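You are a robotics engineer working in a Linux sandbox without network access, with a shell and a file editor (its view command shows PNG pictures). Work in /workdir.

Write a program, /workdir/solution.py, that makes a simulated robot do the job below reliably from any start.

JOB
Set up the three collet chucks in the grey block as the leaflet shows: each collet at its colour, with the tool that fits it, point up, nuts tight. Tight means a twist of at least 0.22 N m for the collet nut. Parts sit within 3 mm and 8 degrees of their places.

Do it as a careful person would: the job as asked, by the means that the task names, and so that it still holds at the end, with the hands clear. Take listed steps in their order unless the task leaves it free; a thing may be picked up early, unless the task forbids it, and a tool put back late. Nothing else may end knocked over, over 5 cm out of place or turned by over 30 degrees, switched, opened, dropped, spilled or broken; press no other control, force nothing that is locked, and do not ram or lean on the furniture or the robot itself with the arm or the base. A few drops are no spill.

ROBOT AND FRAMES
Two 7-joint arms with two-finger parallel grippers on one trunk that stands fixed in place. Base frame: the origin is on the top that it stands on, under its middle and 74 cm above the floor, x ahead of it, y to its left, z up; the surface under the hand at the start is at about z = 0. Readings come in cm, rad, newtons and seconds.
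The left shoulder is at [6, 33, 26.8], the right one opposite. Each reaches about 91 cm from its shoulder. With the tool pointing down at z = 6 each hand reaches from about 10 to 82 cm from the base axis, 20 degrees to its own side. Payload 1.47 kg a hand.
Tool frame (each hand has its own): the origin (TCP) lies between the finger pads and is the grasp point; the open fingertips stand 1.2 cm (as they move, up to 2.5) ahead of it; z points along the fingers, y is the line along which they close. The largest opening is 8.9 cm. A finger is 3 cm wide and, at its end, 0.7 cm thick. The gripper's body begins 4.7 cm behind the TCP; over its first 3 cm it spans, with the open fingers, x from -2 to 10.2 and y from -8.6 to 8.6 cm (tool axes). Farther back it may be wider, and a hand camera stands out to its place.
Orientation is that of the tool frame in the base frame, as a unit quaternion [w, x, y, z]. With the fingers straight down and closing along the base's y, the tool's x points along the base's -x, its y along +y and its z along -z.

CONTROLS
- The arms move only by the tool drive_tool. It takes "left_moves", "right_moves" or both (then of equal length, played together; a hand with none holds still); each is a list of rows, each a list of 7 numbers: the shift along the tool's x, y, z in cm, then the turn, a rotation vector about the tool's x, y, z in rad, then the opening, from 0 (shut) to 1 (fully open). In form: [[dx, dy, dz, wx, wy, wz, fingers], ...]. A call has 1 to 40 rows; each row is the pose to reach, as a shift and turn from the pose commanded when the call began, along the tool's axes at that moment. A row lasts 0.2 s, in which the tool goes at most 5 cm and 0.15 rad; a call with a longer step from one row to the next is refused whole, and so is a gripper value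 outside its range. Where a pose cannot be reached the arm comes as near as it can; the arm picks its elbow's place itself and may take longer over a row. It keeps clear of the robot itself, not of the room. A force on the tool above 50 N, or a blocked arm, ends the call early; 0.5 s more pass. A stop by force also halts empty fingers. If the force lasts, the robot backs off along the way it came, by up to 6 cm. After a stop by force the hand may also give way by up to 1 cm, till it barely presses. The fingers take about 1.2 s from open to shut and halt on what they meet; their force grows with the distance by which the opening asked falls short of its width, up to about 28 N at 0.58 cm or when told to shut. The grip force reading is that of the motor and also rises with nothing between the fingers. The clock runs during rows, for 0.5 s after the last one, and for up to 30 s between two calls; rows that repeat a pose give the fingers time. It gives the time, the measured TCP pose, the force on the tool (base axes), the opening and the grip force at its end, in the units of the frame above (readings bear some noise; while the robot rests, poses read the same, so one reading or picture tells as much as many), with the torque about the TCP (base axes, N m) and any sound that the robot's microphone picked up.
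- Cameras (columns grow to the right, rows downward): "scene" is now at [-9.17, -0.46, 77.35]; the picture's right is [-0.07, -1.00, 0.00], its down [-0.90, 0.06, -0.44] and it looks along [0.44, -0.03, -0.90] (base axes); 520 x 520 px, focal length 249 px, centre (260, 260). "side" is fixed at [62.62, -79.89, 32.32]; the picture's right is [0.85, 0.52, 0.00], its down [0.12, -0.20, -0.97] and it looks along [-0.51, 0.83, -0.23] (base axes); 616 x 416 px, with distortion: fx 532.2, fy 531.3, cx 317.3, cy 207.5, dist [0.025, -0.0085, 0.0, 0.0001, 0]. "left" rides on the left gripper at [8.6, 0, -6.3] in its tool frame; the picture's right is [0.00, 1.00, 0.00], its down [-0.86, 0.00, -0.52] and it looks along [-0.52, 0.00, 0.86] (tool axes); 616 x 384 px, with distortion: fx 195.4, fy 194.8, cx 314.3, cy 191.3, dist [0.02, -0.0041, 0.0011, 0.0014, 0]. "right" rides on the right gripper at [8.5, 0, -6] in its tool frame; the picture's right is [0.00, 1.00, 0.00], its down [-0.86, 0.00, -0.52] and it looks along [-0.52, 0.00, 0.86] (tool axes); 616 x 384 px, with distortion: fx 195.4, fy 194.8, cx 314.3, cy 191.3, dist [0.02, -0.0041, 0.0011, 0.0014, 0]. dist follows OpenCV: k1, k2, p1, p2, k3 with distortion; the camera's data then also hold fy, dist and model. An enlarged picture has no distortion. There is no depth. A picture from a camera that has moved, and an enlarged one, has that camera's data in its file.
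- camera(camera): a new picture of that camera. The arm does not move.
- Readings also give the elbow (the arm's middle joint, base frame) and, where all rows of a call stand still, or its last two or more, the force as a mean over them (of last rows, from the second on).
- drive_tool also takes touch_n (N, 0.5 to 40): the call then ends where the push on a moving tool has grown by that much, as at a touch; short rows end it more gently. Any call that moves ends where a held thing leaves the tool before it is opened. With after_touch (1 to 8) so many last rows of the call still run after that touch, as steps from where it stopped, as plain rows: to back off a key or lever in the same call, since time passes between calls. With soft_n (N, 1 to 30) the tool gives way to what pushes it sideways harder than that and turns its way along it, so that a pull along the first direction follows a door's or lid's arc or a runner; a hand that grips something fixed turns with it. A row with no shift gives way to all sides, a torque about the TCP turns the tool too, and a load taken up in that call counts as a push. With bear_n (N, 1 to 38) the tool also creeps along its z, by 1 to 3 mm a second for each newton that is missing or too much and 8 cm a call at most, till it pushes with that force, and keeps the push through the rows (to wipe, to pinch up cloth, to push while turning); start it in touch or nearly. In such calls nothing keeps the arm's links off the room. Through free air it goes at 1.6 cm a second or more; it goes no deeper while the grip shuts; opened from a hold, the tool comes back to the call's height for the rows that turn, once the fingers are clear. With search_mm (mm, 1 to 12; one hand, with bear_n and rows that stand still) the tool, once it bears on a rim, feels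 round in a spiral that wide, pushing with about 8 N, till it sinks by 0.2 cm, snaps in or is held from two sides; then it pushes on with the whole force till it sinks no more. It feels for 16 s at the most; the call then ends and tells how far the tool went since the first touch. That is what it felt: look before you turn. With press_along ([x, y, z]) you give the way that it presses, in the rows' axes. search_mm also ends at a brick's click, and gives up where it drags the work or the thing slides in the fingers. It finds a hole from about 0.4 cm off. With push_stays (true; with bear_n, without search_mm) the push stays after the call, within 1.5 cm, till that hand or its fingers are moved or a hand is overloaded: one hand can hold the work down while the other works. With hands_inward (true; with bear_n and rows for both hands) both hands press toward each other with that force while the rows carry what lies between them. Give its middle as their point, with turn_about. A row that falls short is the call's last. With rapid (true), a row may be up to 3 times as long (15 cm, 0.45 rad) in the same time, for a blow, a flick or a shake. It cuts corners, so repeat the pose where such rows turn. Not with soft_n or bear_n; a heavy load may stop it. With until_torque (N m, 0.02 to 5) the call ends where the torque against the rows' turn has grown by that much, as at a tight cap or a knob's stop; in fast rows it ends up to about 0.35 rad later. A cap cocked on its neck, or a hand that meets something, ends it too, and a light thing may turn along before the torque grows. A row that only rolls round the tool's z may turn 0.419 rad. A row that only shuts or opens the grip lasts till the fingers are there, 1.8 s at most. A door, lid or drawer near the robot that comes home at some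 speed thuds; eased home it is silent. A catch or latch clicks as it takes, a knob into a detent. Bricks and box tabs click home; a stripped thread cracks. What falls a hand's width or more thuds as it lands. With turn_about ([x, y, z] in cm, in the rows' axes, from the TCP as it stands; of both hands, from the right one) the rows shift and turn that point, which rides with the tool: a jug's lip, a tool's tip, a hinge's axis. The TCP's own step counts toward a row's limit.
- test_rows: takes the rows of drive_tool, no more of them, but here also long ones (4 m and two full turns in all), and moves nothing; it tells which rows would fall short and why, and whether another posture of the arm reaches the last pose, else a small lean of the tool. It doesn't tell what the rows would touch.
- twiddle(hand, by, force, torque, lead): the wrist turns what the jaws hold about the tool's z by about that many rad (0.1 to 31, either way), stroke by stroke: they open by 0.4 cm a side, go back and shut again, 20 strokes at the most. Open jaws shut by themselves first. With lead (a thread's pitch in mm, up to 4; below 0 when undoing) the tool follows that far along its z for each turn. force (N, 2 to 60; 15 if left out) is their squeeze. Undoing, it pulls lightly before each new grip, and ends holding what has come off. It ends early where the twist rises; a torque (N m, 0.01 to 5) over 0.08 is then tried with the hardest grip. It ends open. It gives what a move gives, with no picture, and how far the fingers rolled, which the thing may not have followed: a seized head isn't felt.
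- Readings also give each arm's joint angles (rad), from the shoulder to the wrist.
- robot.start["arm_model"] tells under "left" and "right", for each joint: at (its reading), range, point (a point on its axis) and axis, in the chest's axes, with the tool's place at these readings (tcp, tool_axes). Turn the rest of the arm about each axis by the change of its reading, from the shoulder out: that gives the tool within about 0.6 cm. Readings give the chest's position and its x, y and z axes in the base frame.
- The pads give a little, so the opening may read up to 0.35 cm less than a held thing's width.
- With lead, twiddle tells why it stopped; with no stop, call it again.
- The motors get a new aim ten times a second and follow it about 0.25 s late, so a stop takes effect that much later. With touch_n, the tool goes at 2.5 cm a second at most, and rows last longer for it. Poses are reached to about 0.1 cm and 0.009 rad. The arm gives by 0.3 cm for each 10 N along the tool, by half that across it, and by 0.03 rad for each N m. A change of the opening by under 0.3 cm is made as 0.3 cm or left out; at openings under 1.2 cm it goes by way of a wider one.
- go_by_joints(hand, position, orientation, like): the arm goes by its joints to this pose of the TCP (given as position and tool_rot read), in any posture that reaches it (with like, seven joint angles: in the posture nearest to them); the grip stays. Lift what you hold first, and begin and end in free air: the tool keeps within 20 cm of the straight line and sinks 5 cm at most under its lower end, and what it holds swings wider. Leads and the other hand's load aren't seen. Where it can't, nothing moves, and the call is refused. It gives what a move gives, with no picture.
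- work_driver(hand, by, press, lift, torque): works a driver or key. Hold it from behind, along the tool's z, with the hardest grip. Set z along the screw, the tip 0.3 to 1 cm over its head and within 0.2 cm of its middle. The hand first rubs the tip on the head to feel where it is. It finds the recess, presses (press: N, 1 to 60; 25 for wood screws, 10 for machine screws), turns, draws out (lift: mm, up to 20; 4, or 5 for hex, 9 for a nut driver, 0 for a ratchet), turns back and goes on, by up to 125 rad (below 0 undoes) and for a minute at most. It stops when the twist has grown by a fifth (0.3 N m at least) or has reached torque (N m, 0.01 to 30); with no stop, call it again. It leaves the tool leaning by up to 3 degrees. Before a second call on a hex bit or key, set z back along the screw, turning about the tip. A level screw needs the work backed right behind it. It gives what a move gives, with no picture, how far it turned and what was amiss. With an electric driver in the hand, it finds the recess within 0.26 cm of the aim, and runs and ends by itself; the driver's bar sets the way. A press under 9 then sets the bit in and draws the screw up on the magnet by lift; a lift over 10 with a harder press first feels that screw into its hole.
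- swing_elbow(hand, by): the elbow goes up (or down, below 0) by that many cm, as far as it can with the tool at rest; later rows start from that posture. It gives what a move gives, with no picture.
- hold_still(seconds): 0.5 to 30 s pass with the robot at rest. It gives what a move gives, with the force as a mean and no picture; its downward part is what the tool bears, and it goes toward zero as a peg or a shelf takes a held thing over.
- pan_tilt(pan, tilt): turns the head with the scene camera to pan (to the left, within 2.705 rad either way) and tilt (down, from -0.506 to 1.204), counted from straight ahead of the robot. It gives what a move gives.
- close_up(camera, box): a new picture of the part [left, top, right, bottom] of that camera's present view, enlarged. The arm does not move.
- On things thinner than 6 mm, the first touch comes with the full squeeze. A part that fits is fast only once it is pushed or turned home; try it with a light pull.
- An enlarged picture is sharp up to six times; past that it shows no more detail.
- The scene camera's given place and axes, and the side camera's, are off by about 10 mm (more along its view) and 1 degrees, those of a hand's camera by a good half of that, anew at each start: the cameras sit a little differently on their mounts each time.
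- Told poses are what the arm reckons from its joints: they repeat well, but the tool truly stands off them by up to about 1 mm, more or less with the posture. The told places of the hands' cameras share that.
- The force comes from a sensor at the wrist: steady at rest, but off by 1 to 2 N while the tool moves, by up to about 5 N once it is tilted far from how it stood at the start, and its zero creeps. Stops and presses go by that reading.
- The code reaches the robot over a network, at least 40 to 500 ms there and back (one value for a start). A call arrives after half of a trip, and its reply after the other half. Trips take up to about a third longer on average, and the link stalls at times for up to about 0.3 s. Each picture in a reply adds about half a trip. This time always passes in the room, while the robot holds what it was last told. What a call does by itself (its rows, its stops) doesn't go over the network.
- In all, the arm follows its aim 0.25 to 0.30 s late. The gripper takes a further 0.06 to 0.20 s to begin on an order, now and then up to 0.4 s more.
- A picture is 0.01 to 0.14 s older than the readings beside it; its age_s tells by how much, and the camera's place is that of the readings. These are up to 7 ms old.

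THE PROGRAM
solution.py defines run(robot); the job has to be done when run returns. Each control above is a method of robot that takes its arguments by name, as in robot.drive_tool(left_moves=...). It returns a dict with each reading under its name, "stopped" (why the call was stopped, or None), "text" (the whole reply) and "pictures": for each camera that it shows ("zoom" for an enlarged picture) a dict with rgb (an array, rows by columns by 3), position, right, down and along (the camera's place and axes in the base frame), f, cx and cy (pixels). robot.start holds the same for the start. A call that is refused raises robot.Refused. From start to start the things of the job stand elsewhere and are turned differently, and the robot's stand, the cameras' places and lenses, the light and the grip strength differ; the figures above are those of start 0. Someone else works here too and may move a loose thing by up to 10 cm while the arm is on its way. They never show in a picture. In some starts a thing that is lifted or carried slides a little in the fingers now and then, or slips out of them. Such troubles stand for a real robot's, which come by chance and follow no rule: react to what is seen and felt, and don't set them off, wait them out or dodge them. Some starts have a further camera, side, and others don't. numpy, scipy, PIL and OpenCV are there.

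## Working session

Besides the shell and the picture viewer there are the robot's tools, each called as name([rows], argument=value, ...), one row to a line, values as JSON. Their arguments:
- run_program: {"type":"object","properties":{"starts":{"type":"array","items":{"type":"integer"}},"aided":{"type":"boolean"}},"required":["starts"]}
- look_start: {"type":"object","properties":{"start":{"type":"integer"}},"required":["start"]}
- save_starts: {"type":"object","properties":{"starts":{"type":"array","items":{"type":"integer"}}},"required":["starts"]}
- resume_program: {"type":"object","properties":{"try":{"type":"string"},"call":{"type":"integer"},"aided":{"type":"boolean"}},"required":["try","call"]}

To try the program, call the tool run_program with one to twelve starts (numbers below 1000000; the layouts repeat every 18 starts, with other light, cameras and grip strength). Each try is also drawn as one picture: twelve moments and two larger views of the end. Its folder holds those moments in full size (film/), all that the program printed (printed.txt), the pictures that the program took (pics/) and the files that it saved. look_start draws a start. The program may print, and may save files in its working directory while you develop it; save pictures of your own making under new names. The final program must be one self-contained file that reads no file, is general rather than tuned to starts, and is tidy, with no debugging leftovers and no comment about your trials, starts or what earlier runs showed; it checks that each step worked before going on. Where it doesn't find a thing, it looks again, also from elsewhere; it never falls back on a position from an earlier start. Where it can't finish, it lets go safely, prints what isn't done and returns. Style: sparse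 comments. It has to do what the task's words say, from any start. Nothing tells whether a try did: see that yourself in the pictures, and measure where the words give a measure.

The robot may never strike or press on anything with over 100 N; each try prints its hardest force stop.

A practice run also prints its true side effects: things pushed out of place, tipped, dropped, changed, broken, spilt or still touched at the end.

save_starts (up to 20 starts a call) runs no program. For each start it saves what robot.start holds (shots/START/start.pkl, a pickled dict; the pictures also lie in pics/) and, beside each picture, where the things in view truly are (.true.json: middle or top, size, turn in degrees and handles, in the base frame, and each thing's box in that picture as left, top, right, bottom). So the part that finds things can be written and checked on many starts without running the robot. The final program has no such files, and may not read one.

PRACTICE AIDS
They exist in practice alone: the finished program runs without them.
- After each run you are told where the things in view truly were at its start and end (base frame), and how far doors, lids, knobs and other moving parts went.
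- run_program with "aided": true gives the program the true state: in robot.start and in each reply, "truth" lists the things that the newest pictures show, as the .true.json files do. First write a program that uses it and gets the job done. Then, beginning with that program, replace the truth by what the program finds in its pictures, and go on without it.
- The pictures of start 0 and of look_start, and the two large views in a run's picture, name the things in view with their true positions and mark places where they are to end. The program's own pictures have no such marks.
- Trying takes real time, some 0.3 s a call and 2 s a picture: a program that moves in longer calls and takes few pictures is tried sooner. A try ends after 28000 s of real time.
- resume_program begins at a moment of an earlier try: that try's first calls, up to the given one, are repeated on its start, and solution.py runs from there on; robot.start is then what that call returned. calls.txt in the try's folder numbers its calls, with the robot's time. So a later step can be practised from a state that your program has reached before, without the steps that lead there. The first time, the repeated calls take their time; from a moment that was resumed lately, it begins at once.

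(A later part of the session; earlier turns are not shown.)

run_program(starts=[1,9,16,17], aided=true)

```text
start 1: the program ran to its end; ended at 907 s after 384 calls; force stops 0; side effects: none; picture: runs/029_start1/film.png
truly, at the start (base frame, cm): collet chuck middle [19.3, 34.7, 4.8], turned -175.0 degrees; red collet middle [6.0, -10.2, 1.7], turned 57.0 degrees; gold drill middle [47.7, -18.7, 4.9], turned -107.0 degrees; collet chuck middle [43.6, 24.6, 4.8], turned 170.0 degrees; blue collet middle [6.9, -22.0, 1.7], turned -61.0 degrees; silver reamer middle [46.3, -23.3, 4.9], turned -107.0 degrees; collet chuck middle [36.9, 25.8, 4.8], turned 82.0 degrees; yellow collet middle [14.8, -7.9, 1.7], turned 5.0 degrees; black tap middle [49.1, -14.1, 4.9], turned -107.0 degrees; collet nut middle [40.9, -5.6, 1.0], turned 135.0 degrees; collet nut middle [26.7, -21.3, 1.0], turned -102.0 degrees; collet nut middle [38.9, -19.3, 1.0], turned 171.0 degrees; chuck carrier block middle [30.5, 34.0, 2.7], turned -90.0 degrees; collet chuck leaflet middle [61.0, 17.9, 13.3], turned -96.0 degrees; drill block middle [47.7, -18.7, 1.5], turned -107.0 degrees
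truly, at the end (base frame, cm): collet chuck middle [27.0, -2.5, 5.5], turned 91.0 degrees; red collet middle [7.8, -4.2, 1.7], turned 57.0 degrees; gold drill middle [47.7, -18.7, 4.9], turned -107.0 degrees; collet chuck middle [27.0, 5.0, 5.5], turned 90.0 degrees; blue collet middle [6.9, -22.0, 1.7], turned -61.0 degrees; silver reamer middle [46.3, -23.3, 4.9], turned -107.0 degrees; collet chuck middle [27.0, 12.5, 5.5], turned 91.0 degrees; yellow collet middle [14.8, -7.9, 1.7], turned 5.0 degrees; black tap middle [49.1, -14.1, 4.9], turned -107.0 degrees; collet nut middle [40.9, -5.6, 1.0], turned 135.0 degrees; collet nut middle [26.7, -21.3, 1.0], turned -102.0 degrees; collet nut middle [38.9, -19.3, 1.0], turned 171.0 degrees
red: the red collet is not where it was
red: the red collet is out of reach
red: the red collet is out of reach
red: the red collet is out of reach
red: the red collet was not found
red: the red collet is out of reach
red: the red collet is out of reach
red: a part has been moved
red: the red collet was not found
red: the red collet is out of reach
red: the red collet is out of reach
red: the red collet was not found
Stopped: the red collet could not be set in at red.
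Not done: red collet at red, gold drill at red, nut at red, blue collet at blue, silver reamer at blue, nut at blue, yellow collet at yellow, black tap at yellow, nut at yellow, tightening at red, tightening at blue, tightening at yellow.

start 9: the program ran to its end; ended at 837 s after 418 calls; force stops 0; side effects: none; picture: runs/029_start9/film.png
truly, at the start (base frame, cm): collet chuck middle [13.2, 24.1, 4.8], turned 143.0 degrees; red collet middle [16.9, -23.1, 1.7], turned -3.0 degrees; gold drill middle [48.5, -31.4, 4.9], turned -95.0 degrees; collet chuck middle [47.1, 5.6, 4.8], turned 12.0 degrees; blue collet middle [27.7, -43.0, 1.7], turned -162.0 degrees; silver reamer middle [48.1, -36.2, 4.9], turned -95.0 degrees; collet chuck middle [38.5, 2.5, 4.8], turned 135.0 degrees; yellow collet middle [19.8, -29.1, 1.7], turned 45.0 degrees; black tap middle [48.9, -26.7, 4.9], turned -95.0 degrees; collet nut middle [36.4, -27.0, 1.0], turned 30.0 degrees; collet nut middle [41.6, -39.1, 1.0], turned -99.0 degrees; collet nut middle [23.0, -52.6, 1.0], turned -126.0 degrees; chuck carrier block middle [30.5, 14.0, 2.7], turned -90.0 degrees; drill block middle [48.5, -31.4, 1.5], turned -95.0 degrees; collet chuck leaflet middle [64.6, -10.1, 13.3], turned -91.0 degrees
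truly, at the end (base frame, cm): collet chuck middle [27.0, -22.5, 5.5], turned -91.0 degrees; red collet middle [27.1, -7.4, 9.6], turned 2.0 degrees; gold drill middle [52.2, -26.5, 0.4], turned 176.0 degrees; collet chuck middle [27.0, -15.0, 5.5], turned 90.0 degrees; blue collet middle [27.0, -15.0, 9.6], turned 173.0 degrees; silver reamer middle [48.1, -36.2, 4.9], turned -95.0 degrees; collet chuck middle [27.0, -7.5, 5.5], turned -89.0 degrees; yellow collet middle [27.0, -22.4, 9.6], turned 67.0 degrees; black tap middle [48.9, -26.7, 4.9], turned -95.0 degrees; collet nut middle [36.4, -27.0, 1.0], turned 30.0 degrees; collet nut middle [41.6, -39.1, 1.0], turned -99.0 degrees; collet nut middle [23.0, -52.6, 1.0], turned -126.0 degrees
yellow: the chuck slipped out of the fingers
blue: the blue collet slipped out of the fingers
blue: the blue collet slipped out of the fingers
red: the gold drill slipped out of the fingers
red: the fingers did not close on the gold drill
red: the gold drill is out of reach
red: the gold drill is out of reach
red: the gold drill was not found
red: the fingers did not close on the gold drill
red: the gold drill is out of reach
red: the gold drill is out of reach
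red: the gold drill was not found
red: the fingers did not close on the gold drill
red: the gold drill is out of reach
red: the gold drill is out of reach
Stopped: the gold drill could not be set in at red.
Not done: gold drill at red, nut at red, silver reamer at blue, nut at blue, black tap at yellow, nut at yellow, tightening at red, tightening at blue, tightening at yellow.

start 16: the program ran to its end; ended at 882 s after 431 calls; force stops 0; side effects: none; picture: runs/029_start16/film.png
truly, at the start (base frame, cm): collet chuck middle [43.6, 29.4, 4.8], turned 59.0 degrees; red collet middle [30.3, -33.5, 1.7], turned 109.0 degrees; gold drill middle [47.5, -28.1, 4.9], turned -69.0 degrees; collet chuck middle [48.3, 10.3, 4.8], turned -148.0 degrees; blue collet middle [15.1, -39.0, 1.7], turned 124.0 degrees; silver reamer middle [49.2, -32.6, 4.9], turned -69.0 degrees; collet chuck middle [26.2, 6.9, 2.3], turned -158.0 degrees; yellow collet middle [15.5, -25.9, 1.7], turned 138.0 degrees; black tap middle [45.8, -23.6, 4.9], turned -69.0 degrees; collet nut middle [17.4, -17.5, 1.0], turned -142.0 degrees; collet nut middle [30.8, -28.2, 1.0], turned -73.0 degrees; collet nut middle [35.6, -47.3, 1.0], turned -2.0 degrees; collet chuck leaflet middle [64.0, -13.5, 13.3], turned -90.0 degrees; chuck carrier block middle [30.5, 19.3, 2.7], turned -90.0 degrees; drill block middle [47.5, -28.1, 1.5], turned -69.0 degrees
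truly, at the end (base frame, cm): collet chuck middle [27.0, -10.0, 5.5], turned 91.0 degrees; red collet middle [27.0, -2.5, 9.6], turned 140.0 degrees; gold drill middle [27.0, -2.5, 11.1], turned 147.0 degrees; collet chuck middle [27.0, -2.5, 5.5], turned -91.0 degrees; blue collet middle [27.0, -10.0, 9.6], turned 77.0 degrees; silver reamer middle [48.8, -27.3, 7.4], turned -50.0 degrees; collet chuck middle [27.0, -17.5, 5.5], turned -90.0 degrees; yellow collet middle [27.0, -17.5, 9.6], turned 146.0 degrees; black tap middle [45.8, -23.6, 4.9], turned -69.0 degrees; collet nut middle [17.4, -17.5, 1.0], turned -142.0 degrees; collet nut middle [30.8, -28.2, 1.0], turned -73.0 degrees; collet nut middle [35.6, -47.3, 1.0], turned -2.0 degrees
yellow: the chuck has to be taken anew for the yellow place
yellow: the chuck stands too high
blue: the blue collet slipped out of the fingers
red: the gold drill slipped out of the fingers
blue: the silver reamer slipped out of the fingers
blue: the fingers did not close on the silver reamer
blue: the silver reamer is out of reach
blue: the silver reamer is out of reach
blue: the silver reamer is out of reach
blue: the silver reamer is out of reach
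blue: the silver reamer is out of reach
blue: the silver reamer is out of reach
blue: a part has been moved
blue: the silver reamer is out of reach
blue: the silver reamer is out of reach
blue: the silver reamer is out of reach
Stopped: the silver reamer could not be set in at blue.
Not done: nut at red, silver reamer at blue, nut at blue, black tap at yellow, nut at yellow, tightening at red, tightening at blue, tightening at yellow.

start 17: the program ran to its end; ended at 1443 s after 585 calls; force stops 0; side effects: chuck tap was dropped, not set down; collet blue was dropped, not set down; chuck reamer was dropped, not set down; picture: runs/029_start17/film.png
truly, at the start (base frame, cm): collet chuck middle [22.4, 23.9, 4.8], turned -51.0 degrees; red collet middle [29.6, -41.2, 1.7], turned -3.0 degrees; gold drill middle [44.0, -37.5, 4.9], turned -94.0 degrees; collet chuck middle [43.8, 20.3, 4.8], turned 2.0 degrees; blue collet middle [26.7, -49.0, 1.7], turned -92.0 degrees; silver reamer middle [43.7, -42.3, 4.9], turned -94.0 degrees; collet chuck middle [45.0, 6.7, 4.8], turned -51.0 degrees; yellow collet middle [34.6, -18.9, 1.7], turned -37.0 degrees; black tap middle [44.4, -32.7, 4.9], turned -94.0 degrees; collet nut middle [38.7, -26.3, 1.0], turned -12.0 degrees; collet nut middle [35.8, -34.9, 1.0], turned 30.0 degrees; collet nut middle [24.5, -56.0, 1.0], turned -79.0 degrees; chuck carrier block middle [30.5, 14.0, 2.7], turned -90.0 degrees; collet chuck leaflet middle [64.6, -11.1, 13.3], turned -88.0 degrees; drill block middle [44.0, -37.5, 1.5], turned -94.0 degrees
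truly, at the end (base frame, cm): collet chuck middle [27.0, -15.0, 5.5], turned -90.0 degrees; red collet middle [27.0, -7.4, 9.6], turned 59.0 degrees; gold drill middle [27.0, -7.4, 11.1], turned 120.0 degrees; collet chuck middle [27.0, -22.5, 5.5], turned -91.0 degrees; blue collet middle [27.0, -14.9, 9.6], turned -60.0 degrees; silver reamer middle [27.0, -15.0, 11.1], turned -26.0 degrees; collet chuck middle [27.0, -7.5, 5.5], turned -90.0 degrees; yellow collet middle [27.0, -22.5, 9.6], turned -25.0 degrees; black tap middle [41.8, -29.7, 4.4], turned -109.0 degrees; collet nut middle [38.7, -26.3, 1.0], turned -12.0 degrees; collet nut middle [35.8, -34.7, 1.0], turned 30.0 degrees; collet nut middle [24.5, -56.0, 1.0], turned -79.0 degrees
blue: the blue collet slipped out of the fingers
red: the gold drill slipped out of the fingers
red: the fingers did not close on the gold drill
red: the gold drill was not found
red: the fingers did not close on the gold drill
blue: the silver reamer slipped out of the fingers
blue: the silver reamer is out of reach
blue: the silver reamer is out of reach
blue: the silver reamer is out of reach
blue: the silver reamer is out of reach
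yellow: the black tap slipped out of the fingers
yellow: the black tap is out of reach
yellow: the black tap was not found
yellow: the fingers did not close on the black tap
yellow: the black tap is out of reach
yellow: the black tap is out of reach
yellow: the black tap is out of reach
yellow: the black tap is out of reach
yellow: the fingers did not close on the black tap
yellow: the black tap was not found
yellow: a part has been moved
yellow: the fingers did not close on the black tap
Stopped: the black tap could not be set in at yellow.
Not done: nut at red, nut at blue, black tap at yellow, nut at yellow, tightening at red, tightening at blue, tightening at yellow.
```

```bash
cd /workdir && sed -n '/fill red 1/,$p' runs/029_start1/say.txt | cut -c1-170| cut -d' ' -f2,4- | head -32; echo; sed -n '/fill red 2/,$p' runs/029_start9/say.txt | cut -c1-170| cut -d' ' -f2,4- | head -22; echo;  sed -n '/fill red 2/,$p' runs/029_start16/say.txt | cut -c1-170| cut -d' ' -f2,4- | head -48
```

```text
p22 ===== fill red 1
p22 go approach left [  5.6 -10.1   4.7] yaw 120 pitch 0 cost 0.8
p23 observe eye [ 10. -18.  23.] missing []
p24  refine red collet sup 0.03 [  6.04 -10.13   0.  ] true-est [1.76 5.93 0.  ] tilt 0/0.0
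p24 !! red: the red collet is not where it was
p24 go look left [ 9.  -6.1 27.8] yaw 120 pitch 15 cost 0.2
p25  refine grey block sup 0.87 [27.03  4.98 -0.  ] 
p25 observe eye [ 12. -12.  36.] missing []
p25 go approach left FAILED
p25 go approach right FAILED
p25 go approach right FAILED
p25 go approach left FAILED
p25 !! red: the red collet is out of reach
p25 go look left [12.9 -4.1 37.8] yaw 150 pitch 0 cost 1.6
p26  refine grey block sup 0.89 [27.11  5.04 -0.  ] 
p26 observe eye [20. -9. 44.] missing []
p26 go approach left FAILED
p26 go approach right FAILED
p26 go approach right FAILED
p26 go approach left FAILED
p26 !! red: the red collet is out of reach
p26 go look left [11.  -4.2 29. ] yaw -150 pitch 0 cost 1.5
p27 observe eye [19. -0. 35.] missing ['red collet']
p27 go look left [19.2  3.3 29. ] yaw -120 pitch 0 cost 1.5
p28  refine grey block sup 0.93 [27.06  5.19 -0.  ] 
p28 observe eye [24. 10. 35.] missing ['red collet']
p28 go look left [ 4.3  2.6 49.4] yaw 90 pitch 15 cost 2.0
p29  refine grey block sup 0.93 [26.97  4.93 -0.  ] 
p29 observe eye [ 4. -4. 58.] missing ['red collet']
p29 go look left [ 21.5 -20.6  24.6] yaw 30 pitch 30 cost 2.9
p30 observe eye [ 18. -22.  34.] missing ['red collet']
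p30 go look left [10.6 -0.3 27.8] yaw -0 pitch 15 cost 3.7

p46 ===== fill red 2
p46 go approach right [ 48.6 -31.5   8.5] yaw 150 pitch 0 cost 0.0
p47 observe eye [ 56. -36.  26.] missing []
p48  refine drill block sup 0.69 [ 48.59 -31.38   0.  ] 
p48 go insert right [ 51.3 -30.9  20.6] yaw 150 pitch 3 cost 0.1
p48 SABOTAGE drop gold drill [ 51.5  -30.93  17.06]
p48 ['heard: thud']
p48 !! red: the gold drill slipped out of the fingers
p48 go look right [ 46.7 -32.2  28.9] yaw 180 pitch 0 cost 1.5
p49  refine grey block sup 0.84 [ 27.21 -15.23  -0.  ] 
p49 observe eye [ 55. -32.  35.] missing []
p49 go approach right [ 48.6 -31.4   8.5] yaw 135 pitch 0 cost 0.0
p50 observe eye [ 55. -37.  26.] missing []
p51  refine drill block sup 0.71 [ 48.59 -31.39   0.  ] 
p51 !! red: the fingers did not close on the gold drill
p51 go look right [ 48.1 -32.6  37.7] yaw 120 pitch 0 cost 1.6
p52 observe eye [ 53. -40.  44.] missing []
p52 !! red: the gold drill is out of reach
p52 go look right [ 34.4 -20.4  24.4] yaw 150 pitch 30 cost 1.5
p53 observe eye [ 38. -22.  34.] missing []
p53 !! red: the gold drill is out of reach
p53 go look right [ 38.6 -12.2  33. ] yaw 120 pitch 30 cost 2.3

p47 ===== fill red 2
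p47 go approach right [ 47.3 -28.    8.5] yaw 135 pitch 0 cost 0.0
p48 observe eye [ 53. -35.  26.] missing []
p49  refine drill block sup 1.00 [ 47.56 -28.12  -0.  ] 
p49 go insert right [ 43.  -17.1  22. ] yaw 135 pitch 13 cost 0.2
p49 SABOTAGE drop gold drill [ 43.55 -17.66  18.55]
p49 ['heard: thud']
p49 !! red: the gold drill slipped out of the fingers
p49 go look right [ 38.5 -12.1  27.3] yaw 150 pitch 15 cost 0.2
p50  refine grey block sup 0.84 [27.08 -9.92 -0.  ] 
p50 observe eye [ 44. -16.  36.] missing []
p50 go approach right [ 49.8 -18.6   2.9] yaw -10 pitch 15 cost 3.3
p51 observe eye [ 43. -17.  23.] missing []
p52  refine gold drill sup 0.90 [ 44.03 -17.5    0.4 ] true-est [-0.05  0.02 -0.  ] tilt 90/90.0
p52  feel False tcp [ 49.8  -18.6    2.83] foot None F [-0.4, -0.4, 0.4] w 2.35
p52 TEST (row 18: joint 2, 7 at its end (1 is at the shoulder); short by 0.3 cm and 1.274 rad; another posture of the arm reaches the last pose)
p52 TEST (row 17: joint 2, 7 at its end (1 is at the shoulder); short by 0.2 cm and 1.274 rad; another posture of the arm reaches the last pose)
p52 TEST (row 20: joint 2, 7 at its end (1 is at the shoulder); short by 1.2 cm and 1.361 rad; another posture of the arm reaches the last pose)
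p52 go insert right [29.3 -1.9 15.5] yaw -166 pitch -75 cost 0.0
p53  fit gold drill sup 0.96 foot [26.3  -2.62 14.73] d [-0.2  -0.05  0.79] deg [ 0.  -3.7 -0.1]
p53  GRIP prior true-est [ 0.05  0.04 -0.01] tilt 0/0.3 | post true-est [-0.    0.04 -0.08] tilt 0/0.3
p53  fit stack sup 0.81 foot [26.95 -2.52 -0.  ] d [-0.02 -0.02 -0.  ] deg [ 0.   0.  -0.7]
p53  feel False tcp [29.39 -1.94 13.34] foot [26.94 -2.51  7.4 ] F [0.6, -0.4, 0.0] w 0.79
p54  SIGHT False gold drill sup 0.71 dz 0.17 true-est [ 0.04  0.06 -0.07] tilt 0/0.0
p54 ===== fill blue 2
p54 go approach right [ 49.1 -32.5   8.5] yaw 75 pitch 0 cost 0.0
p55 observe eye [ 46. -41.  26.] missing []
p56  refine drill block sup 0.93 [ 47.51 -28.09  -0.  ] 
p56 go insert right [ 48.5 -27.9  21. ] yaw 75 pitch -15 cost 0.0
p56 SABOTAGE drop silver reamer [ 48.77 -27.03  17.61]
p56 ['heard: thud']
p56 !! blue: the silver reamer slipped out of the fingers
p56 go look right [ 49.2 -27.2  28.5] yaw 60 pitch 0 cost 0.8
p57  refine grey block sup 0.52 [ 27.32 -10.04  -0.  ] 
p57 observe eye [ 44. -34.  35.] missing []
p57 go approach right [ 49.2 -32.6   8.5] yaw 60 pitch 0 cost 0.0
p58 observe eye [ 44. -40.  26.] missing []
p59  refine drill block sup 0.90 [ 47.53 -28.11  -0.  ] 
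p59 !! blue: the fingers did not close on the silver reamer
p59 go look right [ 48.6 -32.6  37.3] yaw 90 pitch 0 cost 1.6
p60 observe eye [ 48. -41.  44.] missing ['silver reamer']
p60 go look right [ 48.6 -50.7  28.5] yaw 90 pitch 0 cost 0.8
p61 observe eye [ 48. -60.  35.] missing ['silver reamer']
p61 TEST (row 18: joint 7 at its end (1 is at the shoulder); short by 0.4 cm and 0.995 rad; another posture of the arm reaches the last pose)
p61 TEST (row 15: joint 7 at its end (1 is at the shoulder); short by 0.4 cm and 1.03 rad; another posture of the arm reaches the last pose)
p61 go look right [42.5 -4.1 36.3] yaw 150 pitch 15 cost 0.9
p62  refine grey block sup 0.78 [27.14 -9.88 -0.  ] 
p62 observe eye [48. -8. 45.] missing ['silver reamer']
```

```bash
cd /workdir && python3 lg.py 029_1:25,26 029_9:50,52 029_16:52,53,58,59,60 cols=3; grep -n "SABOT\|refine silver\|refine black\|refine gold\|!!" runs/029_start17/say.txt | cut -c1-150 | head -24
```

```text
64:[129 p30 275s] SABOTAGE drop blue collet [ 25.05 -48.49  16.64]
66:[131 p30 277s] !! blue: the blue collet slipped out of the fingers
94:[180 p41 380s] SABOTAGE drop gold drill [ 45.93 -41.08  17.43]
96:[182 p41 382s] !! red: the gold drill slipped out of the fingers
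103:[197 p44 406s] !! red: the fingers did not close on the gold drill
130:[239 p56 485s] !! red: the gold drill was not found
137:[253 p59 509s] !! red: the fingers did not close on the gold drill
144:[267 p63 536s]  refine gold drill sup 0.64 [ 46.98 -40.89   0.4 ] true-est [-0.15  0.02 -0.  ] tilt 90/90.0
157:[291 p67 590s] SABOTAGE drop silver reamer [ 38.73 -26.44  19.05]
159:[293 p67 593s] !! blue: the silver reamer slipped out of the fingers
163:[299 p68 601s] !! blue: the silver reamer is out of reach
170:[305 p70 613s] !! blue: the silver reamer is out of reach
177:[311 p72 625s] !! blue: the silver reamer is out of reach
181:[314 p73 631s] !! blue: the silver reamer is out of reach
187:[323 p76 648s]  refine silver reamer sup 0.66 [ 48.54 -21.61   0.5 ] true-est [ 0.27  0.08 -0.  ] tilt 90/90.0
201:[349 p80 702s] SABOTAGE drop black tap [ 41.98 -29.79  18.76]
203:[351 p80 705s] !! yellow: the black tap slipped out of the fingers
210:[360 p82 721s] !! yellow: the black tap is out of reach
237:[408 p94 811s] !! yellow: the black tap was not found
244:[422 p97 834s] !! yellow: the fingers did not close on the black tap
248:[427 p98 841s] !! yellow: the black tap is out of reach
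255:[434 p100 854s] !! yellow: the black tap is out of reach
264:[443 p103 872s] !! yellow: the black tap is out of reach
271:[449 p105 884s] !! yellow: the black tap is out of reach
```

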